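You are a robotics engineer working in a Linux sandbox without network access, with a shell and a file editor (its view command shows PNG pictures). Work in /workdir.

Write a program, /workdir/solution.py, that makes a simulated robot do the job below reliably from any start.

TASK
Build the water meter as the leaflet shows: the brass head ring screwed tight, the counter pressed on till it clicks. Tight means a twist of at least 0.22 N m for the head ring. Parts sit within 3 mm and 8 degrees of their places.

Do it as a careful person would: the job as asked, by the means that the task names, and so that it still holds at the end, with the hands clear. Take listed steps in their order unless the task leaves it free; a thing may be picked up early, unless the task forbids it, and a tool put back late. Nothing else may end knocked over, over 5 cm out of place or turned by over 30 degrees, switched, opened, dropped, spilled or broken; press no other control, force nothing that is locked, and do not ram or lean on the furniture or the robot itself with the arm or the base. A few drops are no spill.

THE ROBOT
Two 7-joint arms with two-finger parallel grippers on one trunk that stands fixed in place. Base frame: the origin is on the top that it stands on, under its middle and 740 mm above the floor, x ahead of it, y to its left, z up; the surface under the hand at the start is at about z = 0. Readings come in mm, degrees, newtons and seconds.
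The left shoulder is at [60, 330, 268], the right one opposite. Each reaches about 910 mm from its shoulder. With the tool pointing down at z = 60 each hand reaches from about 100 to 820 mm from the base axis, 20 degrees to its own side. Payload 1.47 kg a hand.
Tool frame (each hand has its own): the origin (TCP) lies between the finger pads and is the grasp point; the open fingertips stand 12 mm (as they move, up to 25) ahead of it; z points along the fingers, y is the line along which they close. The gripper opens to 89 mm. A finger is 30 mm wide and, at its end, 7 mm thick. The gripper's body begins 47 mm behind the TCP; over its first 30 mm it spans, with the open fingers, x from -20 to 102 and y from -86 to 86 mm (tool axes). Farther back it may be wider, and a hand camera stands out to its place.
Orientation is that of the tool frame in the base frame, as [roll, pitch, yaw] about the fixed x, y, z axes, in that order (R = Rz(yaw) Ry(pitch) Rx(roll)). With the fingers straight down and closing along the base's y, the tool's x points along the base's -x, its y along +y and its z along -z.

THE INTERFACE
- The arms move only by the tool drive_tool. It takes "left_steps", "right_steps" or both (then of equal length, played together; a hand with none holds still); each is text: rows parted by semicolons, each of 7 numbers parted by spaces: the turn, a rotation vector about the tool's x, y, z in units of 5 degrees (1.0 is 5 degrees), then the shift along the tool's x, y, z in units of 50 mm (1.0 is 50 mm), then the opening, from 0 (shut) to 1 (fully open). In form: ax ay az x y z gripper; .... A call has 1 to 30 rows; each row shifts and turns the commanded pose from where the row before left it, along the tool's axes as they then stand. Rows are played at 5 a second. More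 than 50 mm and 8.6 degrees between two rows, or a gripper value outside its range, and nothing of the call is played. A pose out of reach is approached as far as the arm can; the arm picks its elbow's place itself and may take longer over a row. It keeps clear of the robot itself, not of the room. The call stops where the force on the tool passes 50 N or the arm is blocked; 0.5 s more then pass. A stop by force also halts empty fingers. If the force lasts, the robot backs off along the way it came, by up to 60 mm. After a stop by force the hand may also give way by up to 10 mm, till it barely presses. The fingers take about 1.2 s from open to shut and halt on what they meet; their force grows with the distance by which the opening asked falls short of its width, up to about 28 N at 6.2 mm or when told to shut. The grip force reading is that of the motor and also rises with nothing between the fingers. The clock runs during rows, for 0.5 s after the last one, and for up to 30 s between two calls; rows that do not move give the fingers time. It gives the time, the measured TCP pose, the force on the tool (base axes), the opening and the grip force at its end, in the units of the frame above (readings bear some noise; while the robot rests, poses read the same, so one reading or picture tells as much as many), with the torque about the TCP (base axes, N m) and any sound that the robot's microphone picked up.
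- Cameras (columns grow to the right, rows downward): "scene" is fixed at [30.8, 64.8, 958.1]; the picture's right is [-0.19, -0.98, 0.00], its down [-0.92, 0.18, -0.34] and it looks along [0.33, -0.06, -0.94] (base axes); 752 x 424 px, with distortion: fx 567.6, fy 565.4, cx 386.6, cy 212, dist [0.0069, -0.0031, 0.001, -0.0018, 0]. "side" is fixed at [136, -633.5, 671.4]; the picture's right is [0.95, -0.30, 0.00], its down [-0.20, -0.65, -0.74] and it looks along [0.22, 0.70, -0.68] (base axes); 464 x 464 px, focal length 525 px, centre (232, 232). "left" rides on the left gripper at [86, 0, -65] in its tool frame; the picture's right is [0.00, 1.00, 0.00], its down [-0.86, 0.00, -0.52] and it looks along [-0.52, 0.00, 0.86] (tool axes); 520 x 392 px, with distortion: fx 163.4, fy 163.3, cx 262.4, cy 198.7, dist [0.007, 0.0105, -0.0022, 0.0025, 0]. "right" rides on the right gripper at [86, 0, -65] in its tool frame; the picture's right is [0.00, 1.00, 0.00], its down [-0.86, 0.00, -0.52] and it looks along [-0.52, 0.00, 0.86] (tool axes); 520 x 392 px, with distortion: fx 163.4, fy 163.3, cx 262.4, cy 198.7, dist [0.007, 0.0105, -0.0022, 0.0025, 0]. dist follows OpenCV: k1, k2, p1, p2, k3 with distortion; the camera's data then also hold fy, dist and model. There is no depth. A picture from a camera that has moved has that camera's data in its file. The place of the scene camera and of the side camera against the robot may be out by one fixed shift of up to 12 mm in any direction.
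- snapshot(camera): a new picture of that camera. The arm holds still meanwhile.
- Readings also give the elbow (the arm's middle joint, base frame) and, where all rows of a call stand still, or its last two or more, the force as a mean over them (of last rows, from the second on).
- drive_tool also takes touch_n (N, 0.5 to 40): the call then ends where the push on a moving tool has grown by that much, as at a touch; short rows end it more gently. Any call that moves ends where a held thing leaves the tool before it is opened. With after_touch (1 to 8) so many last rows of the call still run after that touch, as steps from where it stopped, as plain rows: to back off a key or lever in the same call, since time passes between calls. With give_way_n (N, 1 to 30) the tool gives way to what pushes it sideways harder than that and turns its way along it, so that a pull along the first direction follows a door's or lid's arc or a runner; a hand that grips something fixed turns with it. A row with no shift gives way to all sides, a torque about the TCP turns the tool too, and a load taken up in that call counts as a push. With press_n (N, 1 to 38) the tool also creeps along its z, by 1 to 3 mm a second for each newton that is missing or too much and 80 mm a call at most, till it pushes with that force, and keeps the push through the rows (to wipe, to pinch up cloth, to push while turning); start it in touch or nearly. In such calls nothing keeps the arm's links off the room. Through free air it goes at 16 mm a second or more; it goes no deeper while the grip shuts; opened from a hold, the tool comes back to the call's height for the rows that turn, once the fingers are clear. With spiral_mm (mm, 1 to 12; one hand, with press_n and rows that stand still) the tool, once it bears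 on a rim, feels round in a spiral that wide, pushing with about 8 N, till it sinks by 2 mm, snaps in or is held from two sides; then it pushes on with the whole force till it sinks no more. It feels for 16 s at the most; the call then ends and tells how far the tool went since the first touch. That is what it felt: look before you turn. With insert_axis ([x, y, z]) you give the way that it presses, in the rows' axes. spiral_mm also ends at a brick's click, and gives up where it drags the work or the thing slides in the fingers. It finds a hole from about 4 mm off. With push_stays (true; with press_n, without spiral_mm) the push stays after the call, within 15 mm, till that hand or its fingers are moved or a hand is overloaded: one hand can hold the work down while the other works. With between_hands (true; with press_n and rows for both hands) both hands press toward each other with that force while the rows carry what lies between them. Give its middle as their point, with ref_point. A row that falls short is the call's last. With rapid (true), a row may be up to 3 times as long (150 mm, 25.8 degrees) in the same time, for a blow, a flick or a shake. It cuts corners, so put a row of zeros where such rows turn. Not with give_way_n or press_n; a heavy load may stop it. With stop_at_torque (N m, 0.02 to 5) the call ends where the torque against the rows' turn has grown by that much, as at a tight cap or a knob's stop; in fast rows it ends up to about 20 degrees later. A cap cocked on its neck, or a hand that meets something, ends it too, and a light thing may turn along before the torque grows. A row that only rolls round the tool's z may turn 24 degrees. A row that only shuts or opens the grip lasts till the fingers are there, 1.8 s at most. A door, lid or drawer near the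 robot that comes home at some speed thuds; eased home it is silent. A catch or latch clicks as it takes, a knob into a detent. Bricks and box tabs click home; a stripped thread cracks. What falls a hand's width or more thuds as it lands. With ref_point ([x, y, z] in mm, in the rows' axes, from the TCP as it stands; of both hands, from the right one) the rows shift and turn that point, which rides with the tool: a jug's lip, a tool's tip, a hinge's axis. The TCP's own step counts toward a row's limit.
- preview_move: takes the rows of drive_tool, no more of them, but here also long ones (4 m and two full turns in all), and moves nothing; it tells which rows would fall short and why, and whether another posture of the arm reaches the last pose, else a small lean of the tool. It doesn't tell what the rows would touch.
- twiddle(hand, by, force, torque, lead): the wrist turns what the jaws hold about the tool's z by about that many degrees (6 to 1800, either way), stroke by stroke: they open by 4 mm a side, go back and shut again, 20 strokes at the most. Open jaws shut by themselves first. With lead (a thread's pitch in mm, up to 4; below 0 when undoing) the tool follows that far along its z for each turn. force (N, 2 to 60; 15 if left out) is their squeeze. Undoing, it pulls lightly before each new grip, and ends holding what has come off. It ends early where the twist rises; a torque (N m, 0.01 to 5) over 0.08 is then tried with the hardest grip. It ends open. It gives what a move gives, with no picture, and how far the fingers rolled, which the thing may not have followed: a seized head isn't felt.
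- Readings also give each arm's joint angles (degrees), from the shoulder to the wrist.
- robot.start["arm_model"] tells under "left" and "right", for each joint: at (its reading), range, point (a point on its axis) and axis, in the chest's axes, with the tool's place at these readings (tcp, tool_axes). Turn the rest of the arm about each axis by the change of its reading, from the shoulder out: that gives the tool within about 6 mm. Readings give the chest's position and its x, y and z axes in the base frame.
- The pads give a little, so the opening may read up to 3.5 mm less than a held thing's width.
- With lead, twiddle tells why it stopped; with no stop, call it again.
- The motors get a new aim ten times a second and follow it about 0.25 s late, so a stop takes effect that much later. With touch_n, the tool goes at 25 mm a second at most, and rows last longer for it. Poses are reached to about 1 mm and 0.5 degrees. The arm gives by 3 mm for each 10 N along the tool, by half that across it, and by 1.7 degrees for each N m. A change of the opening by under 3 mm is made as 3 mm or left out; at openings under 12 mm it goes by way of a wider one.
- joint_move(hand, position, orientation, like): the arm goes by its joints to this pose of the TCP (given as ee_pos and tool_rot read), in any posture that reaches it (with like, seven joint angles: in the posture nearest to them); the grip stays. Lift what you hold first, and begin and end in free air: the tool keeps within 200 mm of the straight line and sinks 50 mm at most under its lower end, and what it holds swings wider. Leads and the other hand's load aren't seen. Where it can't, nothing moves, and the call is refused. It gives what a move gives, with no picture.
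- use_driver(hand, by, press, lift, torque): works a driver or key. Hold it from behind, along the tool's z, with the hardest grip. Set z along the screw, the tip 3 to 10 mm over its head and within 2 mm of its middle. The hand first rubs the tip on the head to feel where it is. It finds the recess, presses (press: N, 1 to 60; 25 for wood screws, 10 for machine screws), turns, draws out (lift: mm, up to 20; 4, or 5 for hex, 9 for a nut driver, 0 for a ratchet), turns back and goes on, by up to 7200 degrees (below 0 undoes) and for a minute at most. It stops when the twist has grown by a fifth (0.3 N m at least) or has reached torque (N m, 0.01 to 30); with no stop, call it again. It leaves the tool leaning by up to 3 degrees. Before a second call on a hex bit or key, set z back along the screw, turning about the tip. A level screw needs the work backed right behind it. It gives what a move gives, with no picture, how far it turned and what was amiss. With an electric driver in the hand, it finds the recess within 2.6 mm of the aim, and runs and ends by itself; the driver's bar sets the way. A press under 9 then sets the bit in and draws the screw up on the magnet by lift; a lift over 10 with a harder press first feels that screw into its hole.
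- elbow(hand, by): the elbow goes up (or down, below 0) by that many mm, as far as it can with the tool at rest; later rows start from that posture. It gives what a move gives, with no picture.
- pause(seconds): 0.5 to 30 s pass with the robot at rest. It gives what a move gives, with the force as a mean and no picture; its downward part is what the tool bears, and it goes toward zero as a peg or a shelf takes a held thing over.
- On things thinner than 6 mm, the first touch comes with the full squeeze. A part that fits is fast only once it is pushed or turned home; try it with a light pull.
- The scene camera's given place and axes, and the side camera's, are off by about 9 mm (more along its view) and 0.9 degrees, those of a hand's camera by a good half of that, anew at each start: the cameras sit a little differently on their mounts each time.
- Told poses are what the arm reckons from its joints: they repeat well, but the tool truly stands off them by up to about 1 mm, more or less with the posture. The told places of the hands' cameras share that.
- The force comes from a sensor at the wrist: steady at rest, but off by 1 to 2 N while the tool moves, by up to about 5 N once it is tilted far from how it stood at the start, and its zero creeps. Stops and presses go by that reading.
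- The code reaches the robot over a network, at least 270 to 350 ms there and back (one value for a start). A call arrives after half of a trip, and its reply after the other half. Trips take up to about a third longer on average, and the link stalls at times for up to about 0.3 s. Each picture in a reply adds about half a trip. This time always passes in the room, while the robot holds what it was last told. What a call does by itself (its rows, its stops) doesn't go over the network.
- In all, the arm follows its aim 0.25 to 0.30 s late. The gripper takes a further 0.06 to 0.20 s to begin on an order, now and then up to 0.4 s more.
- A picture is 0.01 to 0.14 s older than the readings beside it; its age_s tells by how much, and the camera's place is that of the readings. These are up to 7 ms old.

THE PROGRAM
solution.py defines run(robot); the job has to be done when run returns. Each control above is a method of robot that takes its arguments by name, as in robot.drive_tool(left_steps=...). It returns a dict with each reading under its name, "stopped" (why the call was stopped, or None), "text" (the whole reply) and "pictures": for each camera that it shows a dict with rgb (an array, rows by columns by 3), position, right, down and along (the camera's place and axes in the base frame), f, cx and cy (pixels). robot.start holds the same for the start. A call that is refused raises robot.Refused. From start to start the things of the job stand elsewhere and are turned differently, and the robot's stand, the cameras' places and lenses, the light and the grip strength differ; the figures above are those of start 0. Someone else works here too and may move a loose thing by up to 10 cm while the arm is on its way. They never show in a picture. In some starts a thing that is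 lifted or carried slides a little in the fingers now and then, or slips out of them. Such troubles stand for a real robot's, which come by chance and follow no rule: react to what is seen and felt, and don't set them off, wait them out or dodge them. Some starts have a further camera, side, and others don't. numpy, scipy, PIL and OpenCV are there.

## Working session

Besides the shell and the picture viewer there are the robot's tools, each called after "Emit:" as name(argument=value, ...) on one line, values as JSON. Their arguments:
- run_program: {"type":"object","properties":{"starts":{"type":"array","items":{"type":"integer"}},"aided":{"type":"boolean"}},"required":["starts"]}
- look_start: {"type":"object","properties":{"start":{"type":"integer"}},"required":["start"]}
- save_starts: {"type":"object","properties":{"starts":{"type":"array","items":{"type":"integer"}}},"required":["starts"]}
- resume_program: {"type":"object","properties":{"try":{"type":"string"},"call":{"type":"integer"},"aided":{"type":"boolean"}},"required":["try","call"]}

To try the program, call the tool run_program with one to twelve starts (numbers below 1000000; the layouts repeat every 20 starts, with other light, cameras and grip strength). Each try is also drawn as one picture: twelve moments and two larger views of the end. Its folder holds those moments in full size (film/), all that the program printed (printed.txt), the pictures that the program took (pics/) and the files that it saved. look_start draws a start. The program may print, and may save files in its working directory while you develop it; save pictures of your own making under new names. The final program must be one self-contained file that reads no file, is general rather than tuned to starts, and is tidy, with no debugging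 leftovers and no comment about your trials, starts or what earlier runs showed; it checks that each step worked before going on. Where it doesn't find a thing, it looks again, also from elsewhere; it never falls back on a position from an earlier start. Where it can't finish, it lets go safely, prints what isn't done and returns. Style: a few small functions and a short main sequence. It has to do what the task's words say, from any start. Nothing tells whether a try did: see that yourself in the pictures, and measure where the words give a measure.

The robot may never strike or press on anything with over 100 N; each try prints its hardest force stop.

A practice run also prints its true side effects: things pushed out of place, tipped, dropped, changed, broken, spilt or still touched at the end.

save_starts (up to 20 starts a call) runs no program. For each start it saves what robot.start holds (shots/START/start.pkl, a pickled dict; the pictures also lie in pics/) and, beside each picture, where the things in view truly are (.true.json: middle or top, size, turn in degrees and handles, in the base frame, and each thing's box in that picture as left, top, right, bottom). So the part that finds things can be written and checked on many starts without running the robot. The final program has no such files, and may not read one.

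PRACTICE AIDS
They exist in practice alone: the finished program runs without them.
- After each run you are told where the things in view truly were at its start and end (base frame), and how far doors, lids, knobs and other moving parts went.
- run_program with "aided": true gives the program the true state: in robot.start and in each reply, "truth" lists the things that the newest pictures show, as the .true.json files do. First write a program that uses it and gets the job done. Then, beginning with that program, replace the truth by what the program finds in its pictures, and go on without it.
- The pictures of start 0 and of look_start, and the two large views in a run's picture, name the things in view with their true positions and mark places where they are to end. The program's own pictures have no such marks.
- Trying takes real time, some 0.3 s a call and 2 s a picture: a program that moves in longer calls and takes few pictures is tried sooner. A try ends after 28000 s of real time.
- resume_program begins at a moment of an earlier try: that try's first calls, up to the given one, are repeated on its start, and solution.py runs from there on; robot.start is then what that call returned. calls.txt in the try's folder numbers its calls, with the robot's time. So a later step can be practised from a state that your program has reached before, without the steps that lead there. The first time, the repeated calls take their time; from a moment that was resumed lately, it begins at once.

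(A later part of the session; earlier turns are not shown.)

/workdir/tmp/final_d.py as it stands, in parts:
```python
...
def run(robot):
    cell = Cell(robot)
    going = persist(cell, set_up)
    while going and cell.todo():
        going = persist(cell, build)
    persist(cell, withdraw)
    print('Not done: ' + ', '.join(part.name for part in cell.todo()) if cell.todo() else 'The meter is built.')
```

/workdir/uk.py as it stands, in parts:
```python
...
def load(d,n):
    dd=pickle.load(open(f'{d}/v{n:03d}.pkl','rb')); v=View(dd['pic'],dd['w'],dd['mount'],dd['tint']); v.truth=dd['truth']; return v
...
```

View /workdir/runs/113_start249/film.png

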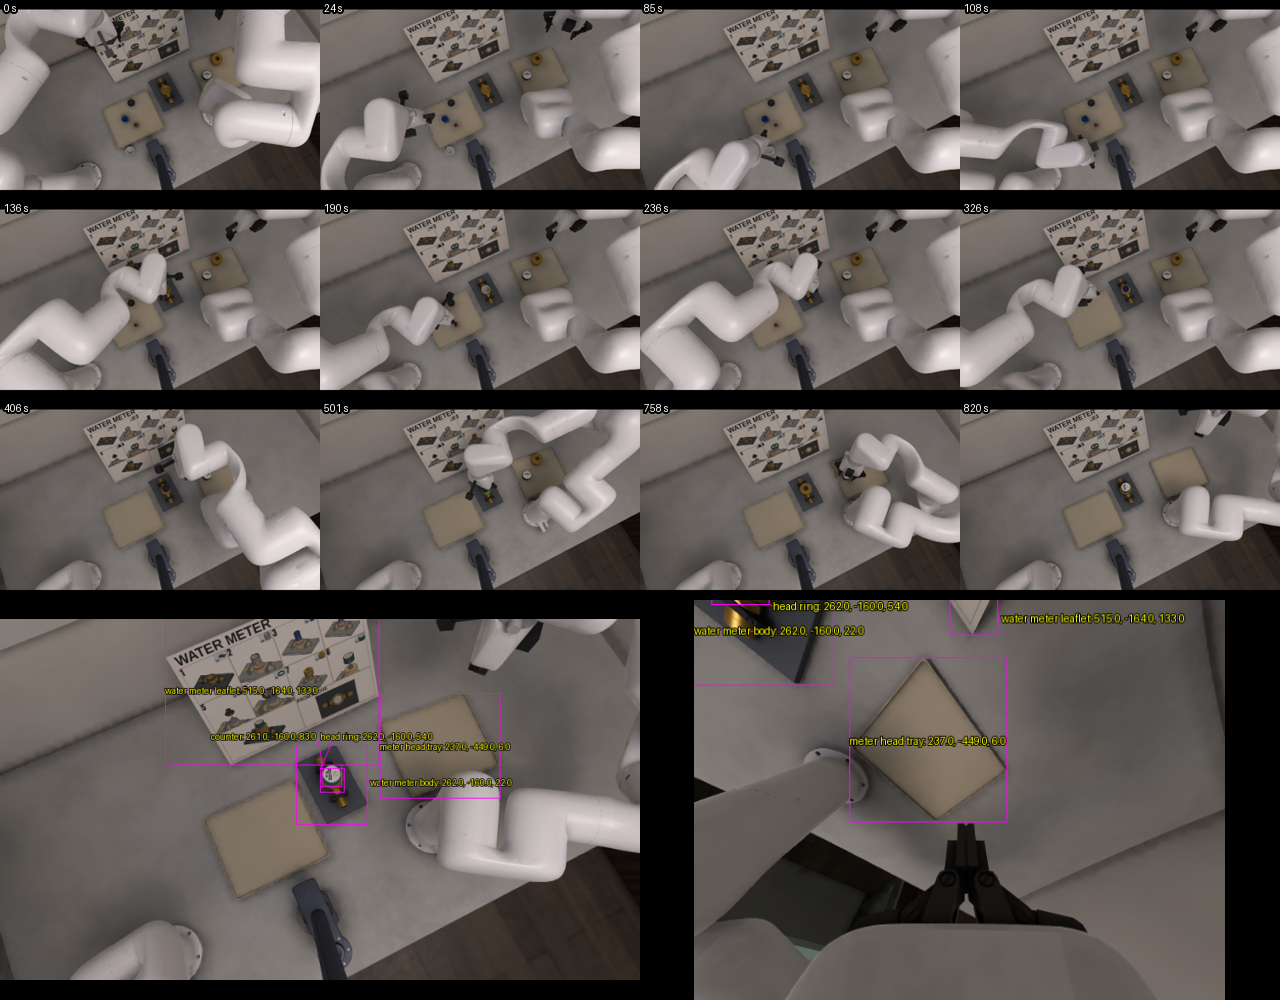

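```bash
cd /workdir && python - <<'E'
import glob,cv2,numpy as np,json
def tiles(run,centre,z,lo,hi):
    out=[]
    for f in sorted(glob.glob(f'runs/{run}/pics/*_left.png')+glob.glob(f'runs/{run}/pics/*_right.png')):
        n=int(f.split('/')[-1].split('_')[0]); 
        if not lo<=n<=hi: continue
        j=json.load(open(f[:-4]+'.json'))
        if 'position' not in j: j=list(j.values())[0]
        d=np.array([*centre,z])-j['position']; P=np.array([d@j['right'],d@j['down'],d@j['along']])
        if P[2]<=0 or np.linalg.norm(d)>260: continue
        u,v=int(j['f']*P[0]/P[2]+j['cx']),int(j['f']*P[1]/P[2]+j['cy'])
        im=cv2.copyMakeBorder(cv2.imread(f),45,45,45,45,0)
        if not(0<=u<520 and 0<=v<392): continue
        im=(255*(cv2.resize(im[v:v+90,u:u+90],(200,200),interpolation=cv2.INTER_CUBIC)/255.)**.65).astype(np.uint8).copy()
        cv2.putText(im,run[-3:]+':'+str(n),(2,12),0,.45,(0,255,255),1); out.append(im)
    return out
a=tiles('113_start247',(237,-16),55,0,999); b=tiles('113_start249',(262,-160),55,0,999)
T=a+[0*a[0]]*(-len(a)%8)+b+[0*a[0]]*(-len(b)%8)
cv2.imwrite('tmp/a.png',np.vstack([np.hstack(T[i:i+8]) for i in range(0,len(T),8)]))
E
```

```text
(no output)
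```

View /workdir/tmp/a.png

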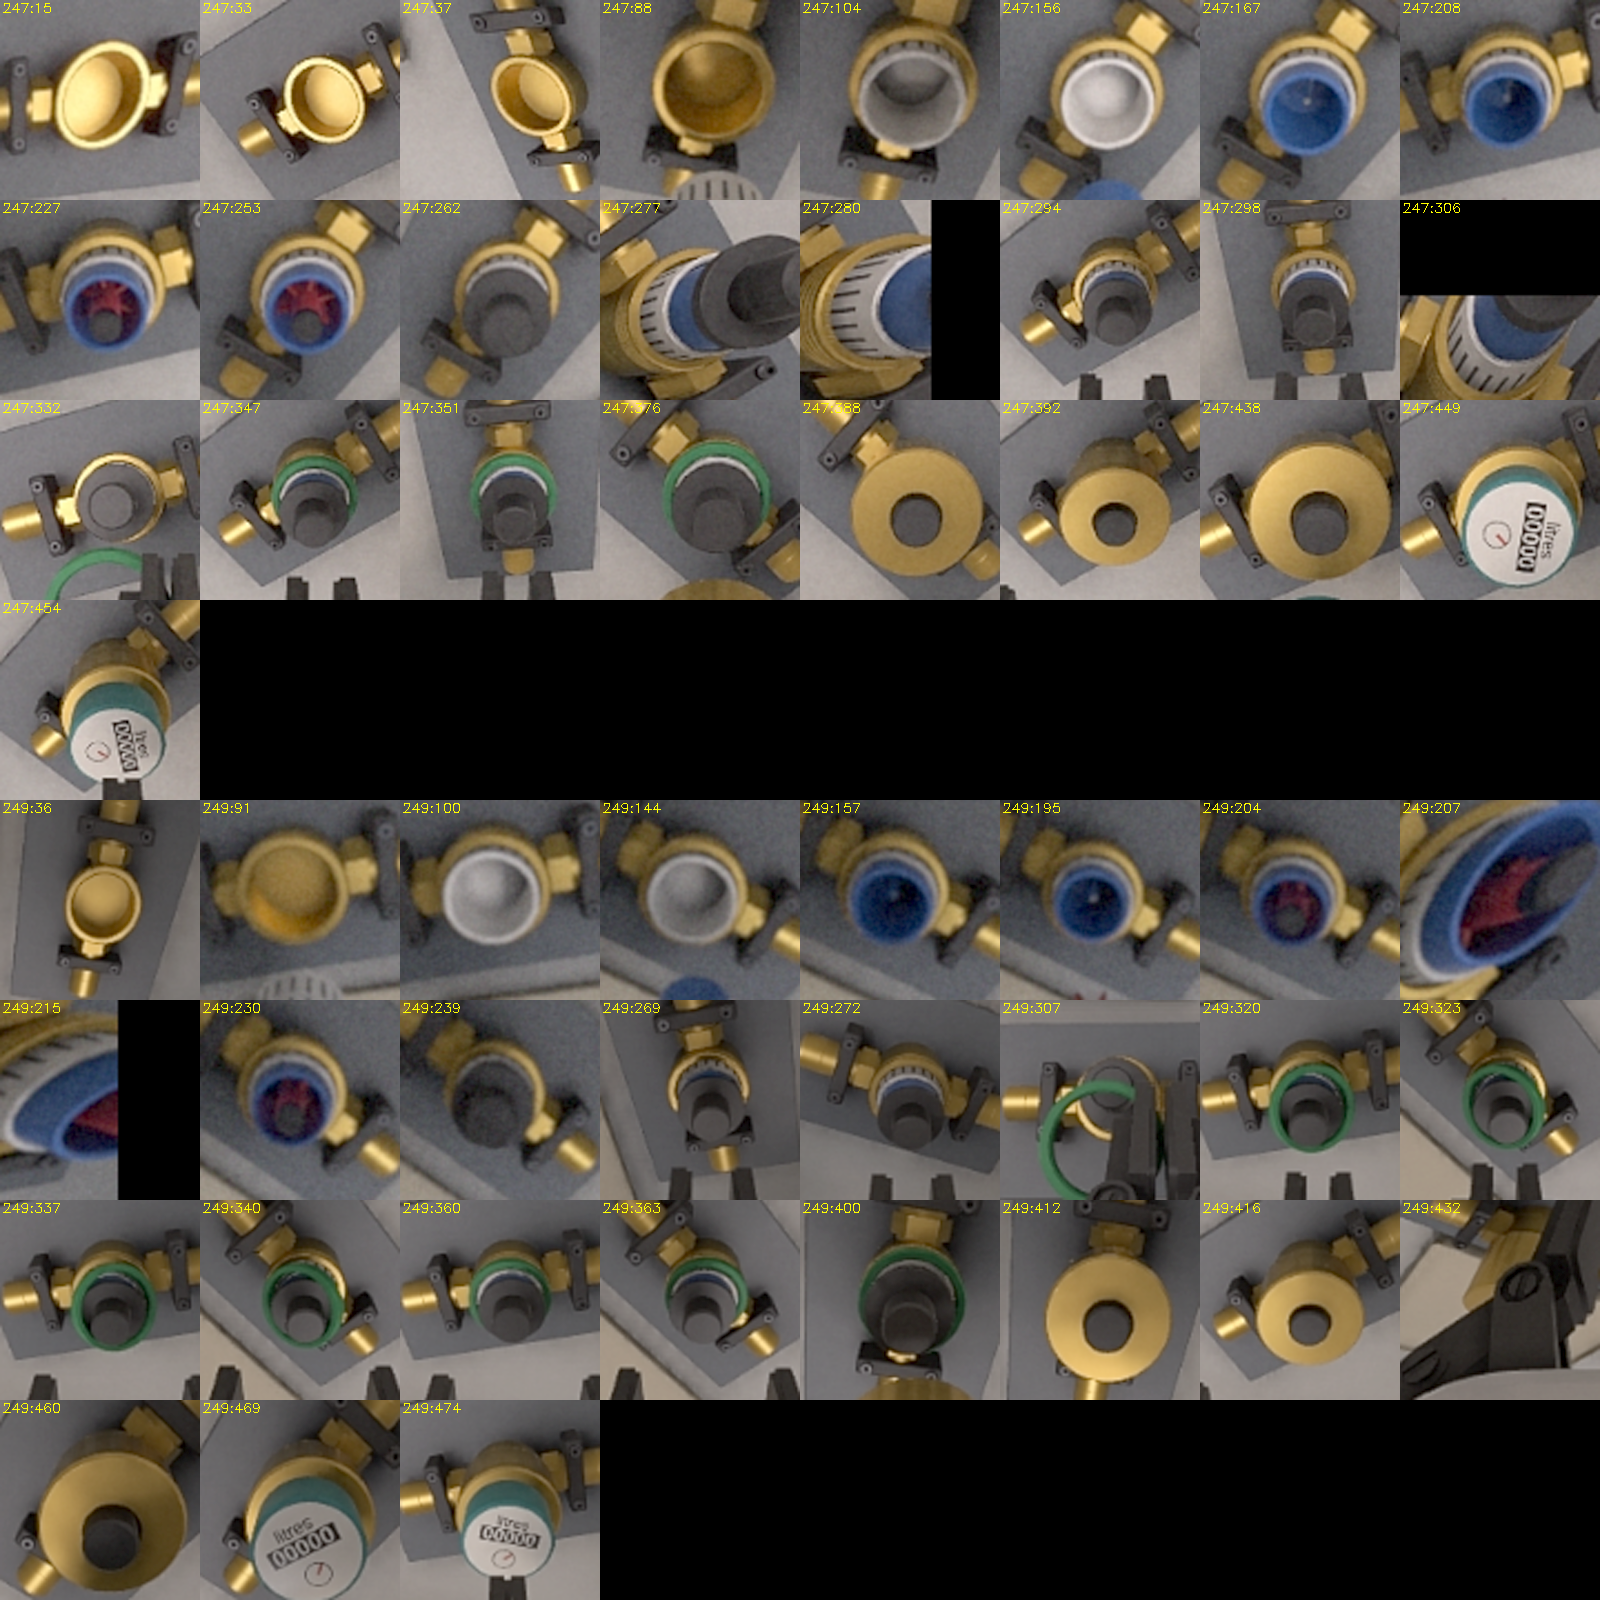

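Emit:
run_program(starts=[250,251,252,253,254,255,256,257,258,259], aided=false)

```text
start 250: the program ran to its end; ended at 720 s after 357 calls; force stops 0; side effects: none; picture: runs/114_start250/film.png
truly, at the start (base frame, mm): water meter body middle [279.0, -126.0, 22.0], turned 33.0 degrees; strainer basket middle [112.0, 88.0, 17.0], turned -54.0 degrees; measuring chamber middle [345.0, 196.0, 26.0], turned -2.0 degrees; impeller middle [266.0, 161.0, 29.0], turned -161.0 degrees; chamber cover middle [430.0, 51.0, 18.0], turned 33.0 degrees; sealing ring middle [162.0, -324.0, 4.0], turned 46.0 degrees; head ring middle [417.0, -474.0, 22.0], turned -58.0 degrees; counter middle [310.0, -351.0, 17.0], turned 67.0 degrees; water meter leaflet middle [592.0, -17.0, 133.0], turned -92.0 degrees; meter insert tray middle [336.0, 146.0, 6.0], turned -85.0 degrees; meter head tray middle [346.0, -391.0, 6.0], turned -84.0 degrees
truly, at the end (base frame, mm): water meter body middle [278.0, -126.0, 22.0], turned 33.0 degrees; strainer basket middle [278.0, -126.0, 36.0], turned -172.0 degrees; measuring chamber middle [278.0, -127.0, 42.0], turned -38.0 degrees; impeller middle [277.0, -127.0, 50.0], turned 171.0 degrees; chamber cover middle [278.0, -126.0, 70.0], turned 41.0 degrees; sealing ring middle [278.0, -126.0, 48.0], turned 12.0 degrees; head ring middle [278.0, -126.0, 54.0], turned -57.0 degrees; counter middle [278.0, -126.0, 83.0], turned 108.0 degrees; meter head tray middle [346.0, -391.0, 6.0], turned -84.0 degrees; meter insert tray middle [336.0, 146.0, 6.0], turned -85.0 degrees
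The meter is built.

start 251: the program ran to its end; ended at 829 s after 404 calls; force stops 0; side effects: none; picture: runs/114_start251/film.png
truly, at the start (base frame, mm): water meter body middle [290.0, 9.0, 22.0], turned -165.0 degrees; strainer basket middle [250.0, 194.0, 22.0], turned 69.0 degrees; measuring chamber middle [345.0, 324.0, 26.0], turned -100.0 degrees; impeller middle [204.0, 234.0, 29.0], turned -10.0 degrees; chamber cover middle [329.0, 180.0, 18.0], turned -94.0 degrees; sealing ring middle [240.0, -321.0, 9.0], turned -76.0 degrees; head ring middle [385.0, -365.0, 22.0], turned 18.0 degrees; counter middle [363.0, -234.0, 17.0], turned -63.0 degrees; meter insert tray middle [293.0, 238.0, 6.0], turned -94.0 degrees; water meter leaflet middle [579.0, 24.0, 133.0], turned -90.0 degrees; meter head tray middle [302.0, -296.0, 6.0], turned -78.0 degrees
truly, at the end (base frame, mm): water meter body middle [290.0, 9.0, 22.0], turned -165.0 degrees; strainer basket middle [291.0, 9.0, 36.0], turned 52.0 degrees; measuring chamber middle [290.0, 9.0, 42.0], turned -160.0 degrees; impeller middle [290.0, 9.0, 50.0], turned 8.0 degrees; chamber cover middle [290.0, 9.0, 70.0], turned -165.0 degrees; sealing ring middle [290.0, 9.0, 48.0], turned -111.0 degrees; head ring middle [290.0, 9.0, 54.0], turned 42.0 degrees; counter middle [290.0, 9.0, 83.0], turned -93.0 degrees; meter head tray middle [302.0, -296.0, 6.0], turned -78.0 degrees; meter insert tray middle [293.0, 238.0, 6.0], turned -94.0 degrees
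Setback: the sealing ring has shifted in the fingers.
The meter is built.

start 252: the program ran to its end; ended at 764 s after 394 calls; force stops 0; side effects: none; picture: runs/114_start252/film.png
truly, at the start (base frame, mm): water meter body middle [293.0, -172.0, 22.0], turned -113.0 degrees; strainer basket middle [271.0, 190.0, 22.0], turned 39.0 degrees; measuring chamber middle [301.0, 28.0, 26.0], turned 113.0 degrees; impeller middle [264.0, 112.0, 29.0], turned -14.0 degrees; chamber cover middle [412.0, 52.0, 18.0], turned 50.0 degrees; sealing ring middle [145.0, -434.0, 4.0], turned -143.0 degrees; head ring middle [388.0, -381.0, 22.0], turned -172.0 degrees; counter middle [343.0, -462.0, 17.0], turned -13.0 degrees; meter insert tray middle [327.0, 82.0, 6.0], turned -100.0 degrees; meter head tray middle [320.0, -410.0, 6.0], turned -90.0 degrees; water meter leaflet middle [624.0, -251.0, 133.0], turned -90.0 degrees
truly, at the end (base frame, mm): water meter body middle [293.0, -172.0, 22.0], turned -113.0 degrees; strainer basket middle [293.0, -173.0, 36.0], turned -27.0 degrees; measuring chamber middle [292.0, -173.0, 42.0], turned 63.0 degrees; impeller middle [293.0, -173.0, 50.0], turned -57.0 degrees; chamber cover middle [293.0, -172.0, 70.0], turned 68.0 degrees; sealing ring middle [293.0, -172.0, 48.0], turned -162.0 degrees; head ring middle [293.0, -172.0, 54.0], turned 172.0 degrees; counter middle [293.0, -172.0, 83.0], turned 77.0 degrees; meter head tray middle [320.0, -410.0, 6.0], turned -90.0 degrees; water meter leaflet middle [624.0, -251.0, 133.0], turned -90.0 degrees
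Setback: the measuring chamber has moved.
The meter is built.

start 253: the program ran to its end; ended at 970 s after 510 calls; force stops 0; side effects: none; picture: runs/114_start253/film.png
truly, at the start (base frame, mm): water meter body middle [288.0, -10.0, 22.0], turned -172.0 degrees; strainer basket middle [218.0, 203.0, 22.0], turned 90.0 degrees; measuring chamber middle [239.0, 303.0, 26.0], turned 99.0 degrees; impeller middle [168.0, 189.0, 29.0], turned -26.0 degrees; chamber cover middle [318.0, 132.0, 18.0], turned -139.0 degrees; sealing ring middle [93.0, -230.0, 4.0], turned 150.0 degrees; head ring middle [372.0, -279.0, 22.0], turned 84.0 degrees; counter middle [307.0, -323.0, 17.0], turned -86.0 degrees; water meter leaflet middle [551.0, -18.0, 133.0], turned -91.0 degrees; meter head tray middle [314.0, -280.0, 6.0], turned -86.0 degrees; meter insert tray middle [259.0, 217.0, 6.0], turned -93.0 degrees
truly, at the end (base frame, mm): water meter body middle [283.0, -13.0, 22.0], turned -172.0 degrees; strainer basket middle [283.0, -13.0, 36.0], turned 50.0 degrees; measuring chamber middle [282.0, -12.0, 42.0], turned 49.0 degrees; impeller middle [282.0, -12.0, 50.0], turned -30.0 degrees; chamber cover middle [283.0, -12.0, 70.0], turned -179.0 degrees; sealing ring middle [283.0, -13.0, 48.0], turned 47.0 degrees; head ring middle [283.0, -13.0, 54.0], turned 11.0 degrees; counter middle [283.0, -12.0, 83.0], turned -36.0 degrees; meter head tray middle [314.0, -280.0, 6.0], turned -86.0 degrees; meter insert tray middle [259.0, 217.0, 6.0], turned -93.0 degrees
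Setback: the impeller slipped out.
The meter is built.

start 254: the program ran to its end; ended at 759 s after 389 calls; force stops 0; side effects: none; picture: runs/114_start254/film.png
truly, at the start (base frame, mm): water meter body middle [283.0, -121.0, 22.0], turned 146.0 degrees; strainer basket middle [49.0, 81.0, 17.0], turned 10.0 degrees; measuring chamber middle [265.0, 44.0, 26.0], turned -172.0 degrees; impeller middle [230.0, 210.0, 29.0], turned -90.0 degrees; chamber cover middle [272.0, 141.0, 18.0], turned -115.0 degrees; sealing ring middle [184.0, -364.0, 9.0], turned -118.0 degrees; head ring middle [298.0, -381.0, 22.0], turned 166.0 degrees; counter middle [314.0, -463.0, 17.0], turned -61.0 degrees; water meter leaflet middle [565.0, -145.0, 133.0], turned -89.0 degrees; meter insert tray middle [296.0, 128.0, 6.0], turned -96.0 degrees; meter head tray middle [243.0, -370.0, 6.0], turned -88.0 degrees
truly, at the end (base frame, mm): water meter body middle [283.0, -121.0, 22.0], turned 146.0 degrees; strainer basket middle [283.0, -122.0, 36.0], turned -150.0 degrees; measuring chamber middle [284.0, -122.0, 42.0], turned -175.0 degrees; impeller middle [283.0, -122.0, 50.0], turned -86.0 degrees; chamber cover middle [283.0, -122.0, 70.0], turned -145.0 degrees; sealing ring middle [283.0, -121.0, 48.0], turned -54.0 degrees; head ring middle [283.0, -121.0, 54.0], turned -161.0 degrees; counter middle [283.0, -122.0, 83.0], turned 59.0 degrees; meter head tray middle [243.0, -371.0, 6.0], turned -88.0 degrees
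The meter is built.

start 255: the program ran to its end; ended at 740 s after 374 calls; force stops 0; side effects: none; picture: runs/114_start255/film.png
truly, at the start (base frame, mm): water meter body middle [342.0, -32.0, 22.0], turned -29.0 degrees; strainer basket middle [103.0, 179.0, 17.0], turned 121.0 degrees; measuring chamber middle [315.0, 324.0, 26.0], turned -21.0 degrees; impeller middle [282.0, 239.0, 29.0], turned 80.0 degrees; chamber cover middle [317.0, 131.0, 18.0], turned 51.0 degrees; sealing ring middle [144.0, -231.0, 4.0], turned 143.0 degrees; head ring middle [393.0, -229.0, 22.0], turned 79.0 degrees; counter middle [314.0, -230.0, 17.0], turned -70.0 degrees; water meter leaflet middle [580.0, -30.0, 133.0], turned -92.0 degrees; meter head tray middle [320.0, -260.0, 6.0], turned -90.0 degrees; meter insert tray middle [334.0, 235.0, 6.0], turned -85.0 degrees
truly, at the end (base frame, mm): water meter body middle [342.0, -32.0, 22.0], turned -29.0 degrees; strainer basket middle [342.0, -33.0, 36.0], turned 120.0 degrees; measuring chamber middle [342.0, -34.0, 42.0], turned -84.0 degrees; impeller middle [342.0, -34.0, 50.0], turned 46.0 degrees; chamber cover middle [341.0, -33.0, 70.0], turned 2.0 degrees; sealing ring middle [341.0, -33.0, 48.0], turned -96.0 degrees; head ring middle [342.0, -32.0, 54.0], turned 95.0 degrees; counter middle [341.0, -33.0, 83.0], turned -30.0 degrees; meter head tray middle [320.0, -260.0, 6.0], turned -90.0 degrees; meter insert tray middle [334.0, 235.0, 6.0], turned -85.0 degrees
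The meter is built.

start 256: the program ran to its end; ended at 785 s after 391 calls; force stops 0; side effects: none; picture: runs/114_start256/film.png
truly, at the start (base frame, mm): water meter body middle [228.0, -64.0, 22.0], turned -80.0 degrees; strainer basket middle [121.0, 173.0, 17.0], turned -99.0 degrees; measuring chamber middle [362.0, 243.0, 26.0], turned -165.0 degrees; impeller middle [221.0, 234.0, 29.0], turned -159.0 degrees; chamber cover middle [376.0, 144.0, 18.0], turned -83.0 degrees; sealing ring middle [199.0, -326.0, 9.0], turned -55.0 degrees; head ring middle [286.0, -220.0, 22.0], turned 92.0 degrees; counter middle [348.0, -384.0, 17.0], turned 50.0 degrees; water meter leaflet middle [567.0, -123.0, 133.0], turned -93.0 degrees; meter insert tray middle [296.0, 185.0, 6.0], turned -79.0 degrees; meter head tray middle [262.0, -314.0, 6.0], turned -81.0 degrees
truly, at the end (base frame, mm): water meter body middle [228.0, -63.0, 22.0], turned -80.0 degrees; strainer basket middle [228.0, -63.0, 36.0], turned -106.0 degrees; measuring chamber middle [228.0, -63.0, 42.0], turned -142.0 degrees; impeller middle [228.0, -62.0, 50.0], turned -77.0 degrees; chamber cover middle [228.0, -62.0, 70.0], turned -50.0 degrees; sealing ring middle [228.0, -63.0, 48.0], turned -96.0 degrees; head ring middle [228.0, -63.0, 54.0], turned 138.0 degrees; counter middle [228.0, -62.0, 83.0], turned 79.0 degrees; meter head tray middle [262.0, -314.0, 6.0], turned -81.0 degrees; meter insert tray middle [296.0, 185.0, 6.0], turned -79.0 degrees
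The meter is built.

start 257: the program ran to its end; ended at 734 s after 387 calls; force stops 0; side effects: none; picture: runs/114_start257/film.png
truly, at the start (base frame, mm): water meter body middle [368.0, 8.0, 22.0], turned -177.0 degrees; strainer basket middle [251.0, 149.0, 22.0], turned -122.0 degrees; measuring chamber middle [312.0, 249.0, 26.0], turned 87.0 degrees; impeller middle [106.0, 216.0, 24.0], turned -96.0 degrees; chamber cover middle [440.0, 277.0, 15.0], turned -16.0 degrees; sealing ring middle [280.0, -188.0, 9.0], turned -105.0 degrees; head ring middle [370.0, -233.0, 22.0], turned 10.0 degrees; counter middle [291.0, -291.0, 17.0], turned -105.0 degrees; water meter leaflet middle [606.0, -62.0, 133.0], turned -97.0 degrees; meter insert tray middle [320.0, 220.0, 6.0], turned -90.0 degrees; meter head tray middle [312.0, -254.0, 6.0], turned -105.0 degrees
truly, at the end (base frame, mm): water meter body middle [367.0, 7.0, 22.0], turned -177.0 degrees; strainer basket middle [367.0, 7.0, 36.0], turned -152.0 degrees; measuring chamber middle [366.0, 7.0, 42.0], turned 66.0 degrees; impeller middle [366.0, 6.0, 50.0], turned -79.0 degrees; chamber cover middle [367.0, 7.0, 70.0], turned -32.0 degrees; sealing ring middle [367.0, 7.0, 48.0], turned -176.0 degrees; head ring middle [367.0, 7.0, 54.0], turned 84.0 degrees; counter middle [367.0, 7.0, 83.0], turned -75.0 degrees; meter head tray middle [312.0, -254.0, 6.0], turned -105.0 degrees; meter insert tray middle [320.0, 220.0, 6.0], turned -90.0 degrees
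The meter is built.

start 258: the program ran to its end; ended at 741 s after 360 calls; force stops 0; side effects: none; picture: runs/114_start258/film.png
truly, at the start (base frame, mm): water meter body middle [193.0, -70.0, 22.0], turned 115.0 degrees; strainer basket middle [94.0, 116.0, 17.0], turned -28.0 degrees; measuring chamber middle [314.0, 240.0, 26.0], turned 178.0 degrees; impeller middle [222.0, 172.0, 29.0], turned 20.0 degrees; chamber cover middle [385.0, 39.0, 13.0], turned -164.0 degrees; sealing ring middle [211.0, -286.0, 9.0], turned -82.0 degrees; head ring middle [302.0, -278.0, 22.0], turned -82.0 degrees; counter middle [301.0, -353.0, 17.0], turned -107.0 degrees; water meter leaflet middle [540.0, -15.0, 133.0], turned -88.0 degrees; meter insert tray middle [294.0, 197.0, 6.0], turned -95.0 degrees; meter head tray middle [266.0, -334.0, 6.0], turned -82.0 degrees
truly, at the end (base frame, mm): water meter body middle [193.0, -70.0, 22.0], turned 115.0 degrees; strainer basket middle [194.0, -71.0, 36.0], turned 112.0 degrees; measuring chamber middle [193.0, -71.0, 42.0], turned 137.0 degrees; impeller middle [193.0, -71.0, 50.0], turned -9.0 degrees; chamber cover middle [193.0, -70.0, 70.0], turned 154.0 degrees; sealing ring middle [193.0, -70.0, 48.0], turned 22.0 degrees; head ring middle [193.0, -70.0, 54.0], turned -90.0 degrees; counter middle [193.0, -70.0, 83.0], turned -19.0 degrees; meter head tray middle [266.0, -334.0, 6.0], turned -82.0 degrees; meter insert tray middle [294.0, 197.0, 6.0], turned -95.0 degrees
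The meter is built.

start 259: the program ran to its end; ended at 977 s after 493 calls; force stops 0; side effects: none; picture: runs/114_start259/film.png
truly, at the start (base frame, mm): water meter body middle [326.0, -20.0, 22.0], turned 147.0 degrees; strainer basket middle [164.0, 310.0, 22.0], turned 145.0 degrees; measuring chamber middle [359.0, 215.0, 21.0], turned -7.0 degrees; impeller middle [178.0, 231.0, 29.0], turned 24.0 degrees; chamber cover middle [285.0, 139.0, 18.0], turned 84.0 degrees; sealing ring middle [76.0, -188.0, 4.0], turned 31.0 degrees; head ring middle [284.0, -301.0, 22.0], turned -85.0 degrees; counter middle [337.0, -367.0, 17.0], turned -86.0 degrees; water meter leaflet middle [569.0, -122.0, 133.0], turned -89.0 degrees; meter head tray middle [311.0, -281.0, 6.0], turned -81.0 degrees; meter insert tray middle [236.0, 217.0, 6.0], turned -94.0 degrees
truly, at the end (base frame, mm): water meter body middle [326.0, -20.0, 22.0], turned 147.0 degrees; strainer basket middle [326.0, -21.0, 36.0], turned -153.0 degrees; measuring chamber middle [326.0, -21.0, 42.0], turned -8.0 degrees; impeller middle [326.0, -21.0, 50.0], turned 52.0 degrees; chamber cover middle [326.0, -21.0, 70.0], turned 74.0 degrees; sealing ring middle [326.0, -20.0, 48.0], turned -58.0 degrees; head ring middle [326.0, -20.0, 54.0], turned 12.0 degrees; counter middle [326.0, -21.0, 83.0], turned -28.0 degrees; meter head tray middle [311.0, -281.0, 6.0], turned -81.0 degrees; meter insert tray middle [236.0, 217.0, 6.0], turned -94.0 degrees
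Setback: the impeller does not go in.
The meter is built.
```

```bash
cd /workdir && cmp solution.py tmp/final_d.py && cmp solution.py runs/114_start250/solution.py && echo same && python - <<'E'
import glob,cv2,numpy as np,json
def tiles(run,centre,z,lo,hi):
    out=[]
    for f in sorted(glob.glob(f'runs/{run}/pics/*_left.png')+glob.glob(f'runs/{run}/pics/*_right.png')):
        n=int(f.split('/')[-1].split('_')[0]); 
        if not lo<=n<=hi: continue
        j=json.load(open(f[:-4]+'.json'))
        if 'position' not in j: j=list(j.values())[0]
        d=np.array([*centre,z])-j['position']; P=np.array([d@j['right'],d@j['down'],d@j['along']])
        if P[2]<=0 or np.linalg.norm(d)>260: continue
        u,v=int(j['f']*P[0]/P[2]+j['cx']),int(j['f']*P[1]/P[2]+j['cy'])
        im=cv2.copyMakeBorder(cv2.imread(f),70,70,70,70,0)
        if not(0<=u<520 and 0<=v<392): continue
        im=(255*(cv2.resize(im[v:v+140,u:u+140],(200,200),interpolation=cv2.INTER_CUBIC)/255.)**.65).astype(np.uint8).copy()
        cv2.drawMarker(im,(100,100),(255,0,255),cv2.MARKER_CROSS,8)
        cv2.putText(im,run[-3:]+':'+str(n),(2,12),0,.45,(0,255,255),1); out.append(im)
    return out
a=tiles('114_start253',(288,-10),50,90,440); b=tiles('114_start259',(326,-20),50,150,400)
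T=a+[0*a[0]]*(-len(a)%8)+b+[0*a[0]]*(-len(b)%8)
cv2.imwrite('tmp/a.png',np.vstack([np.hstack(T[i:i+8]) for i in range(0,len(T),8)]))
E
```

```text
same
```

View /workdir/tmp/a.png

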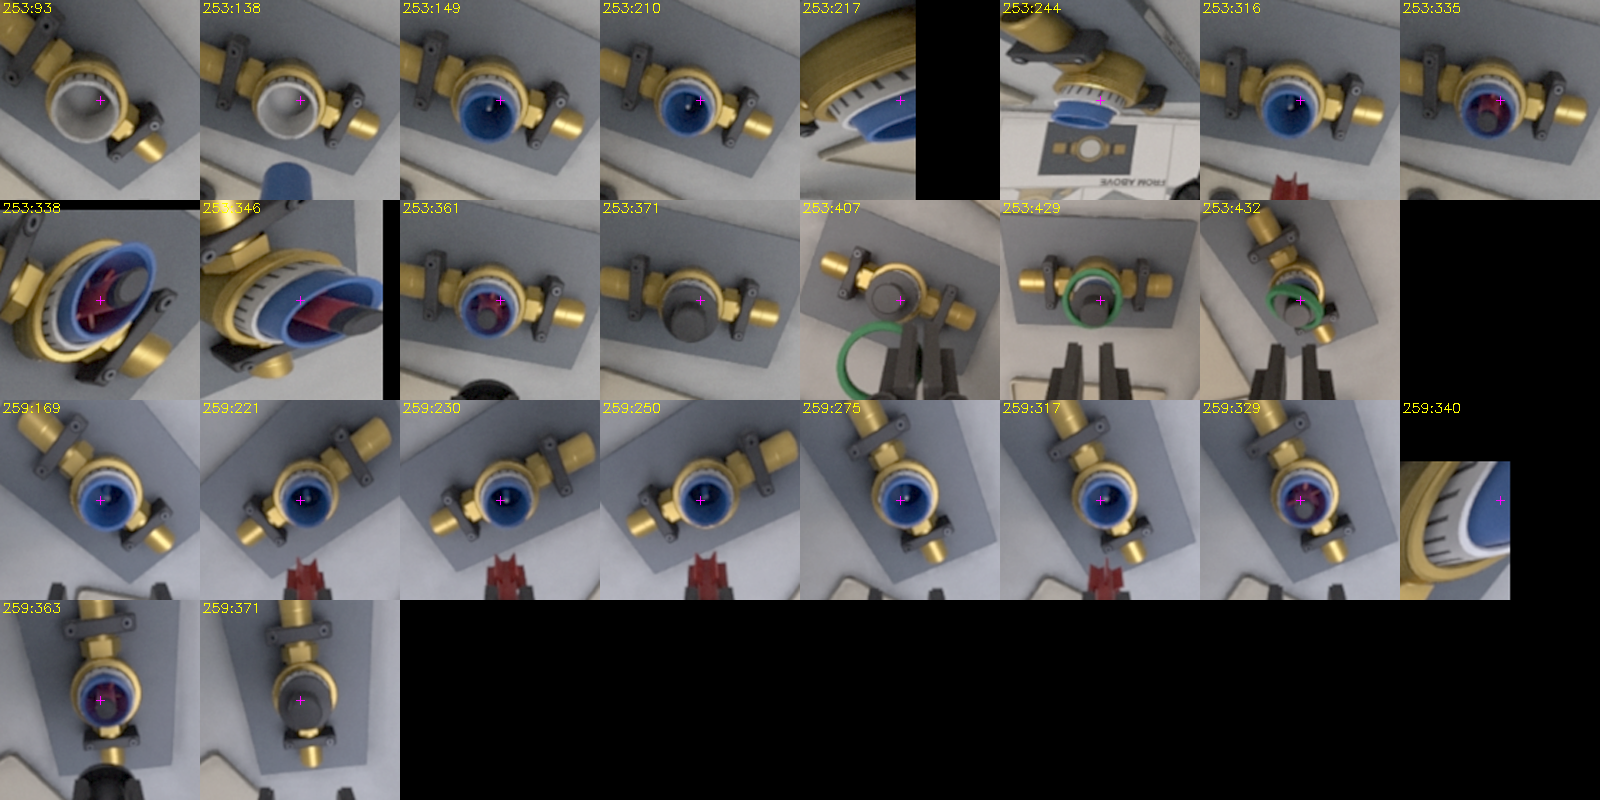

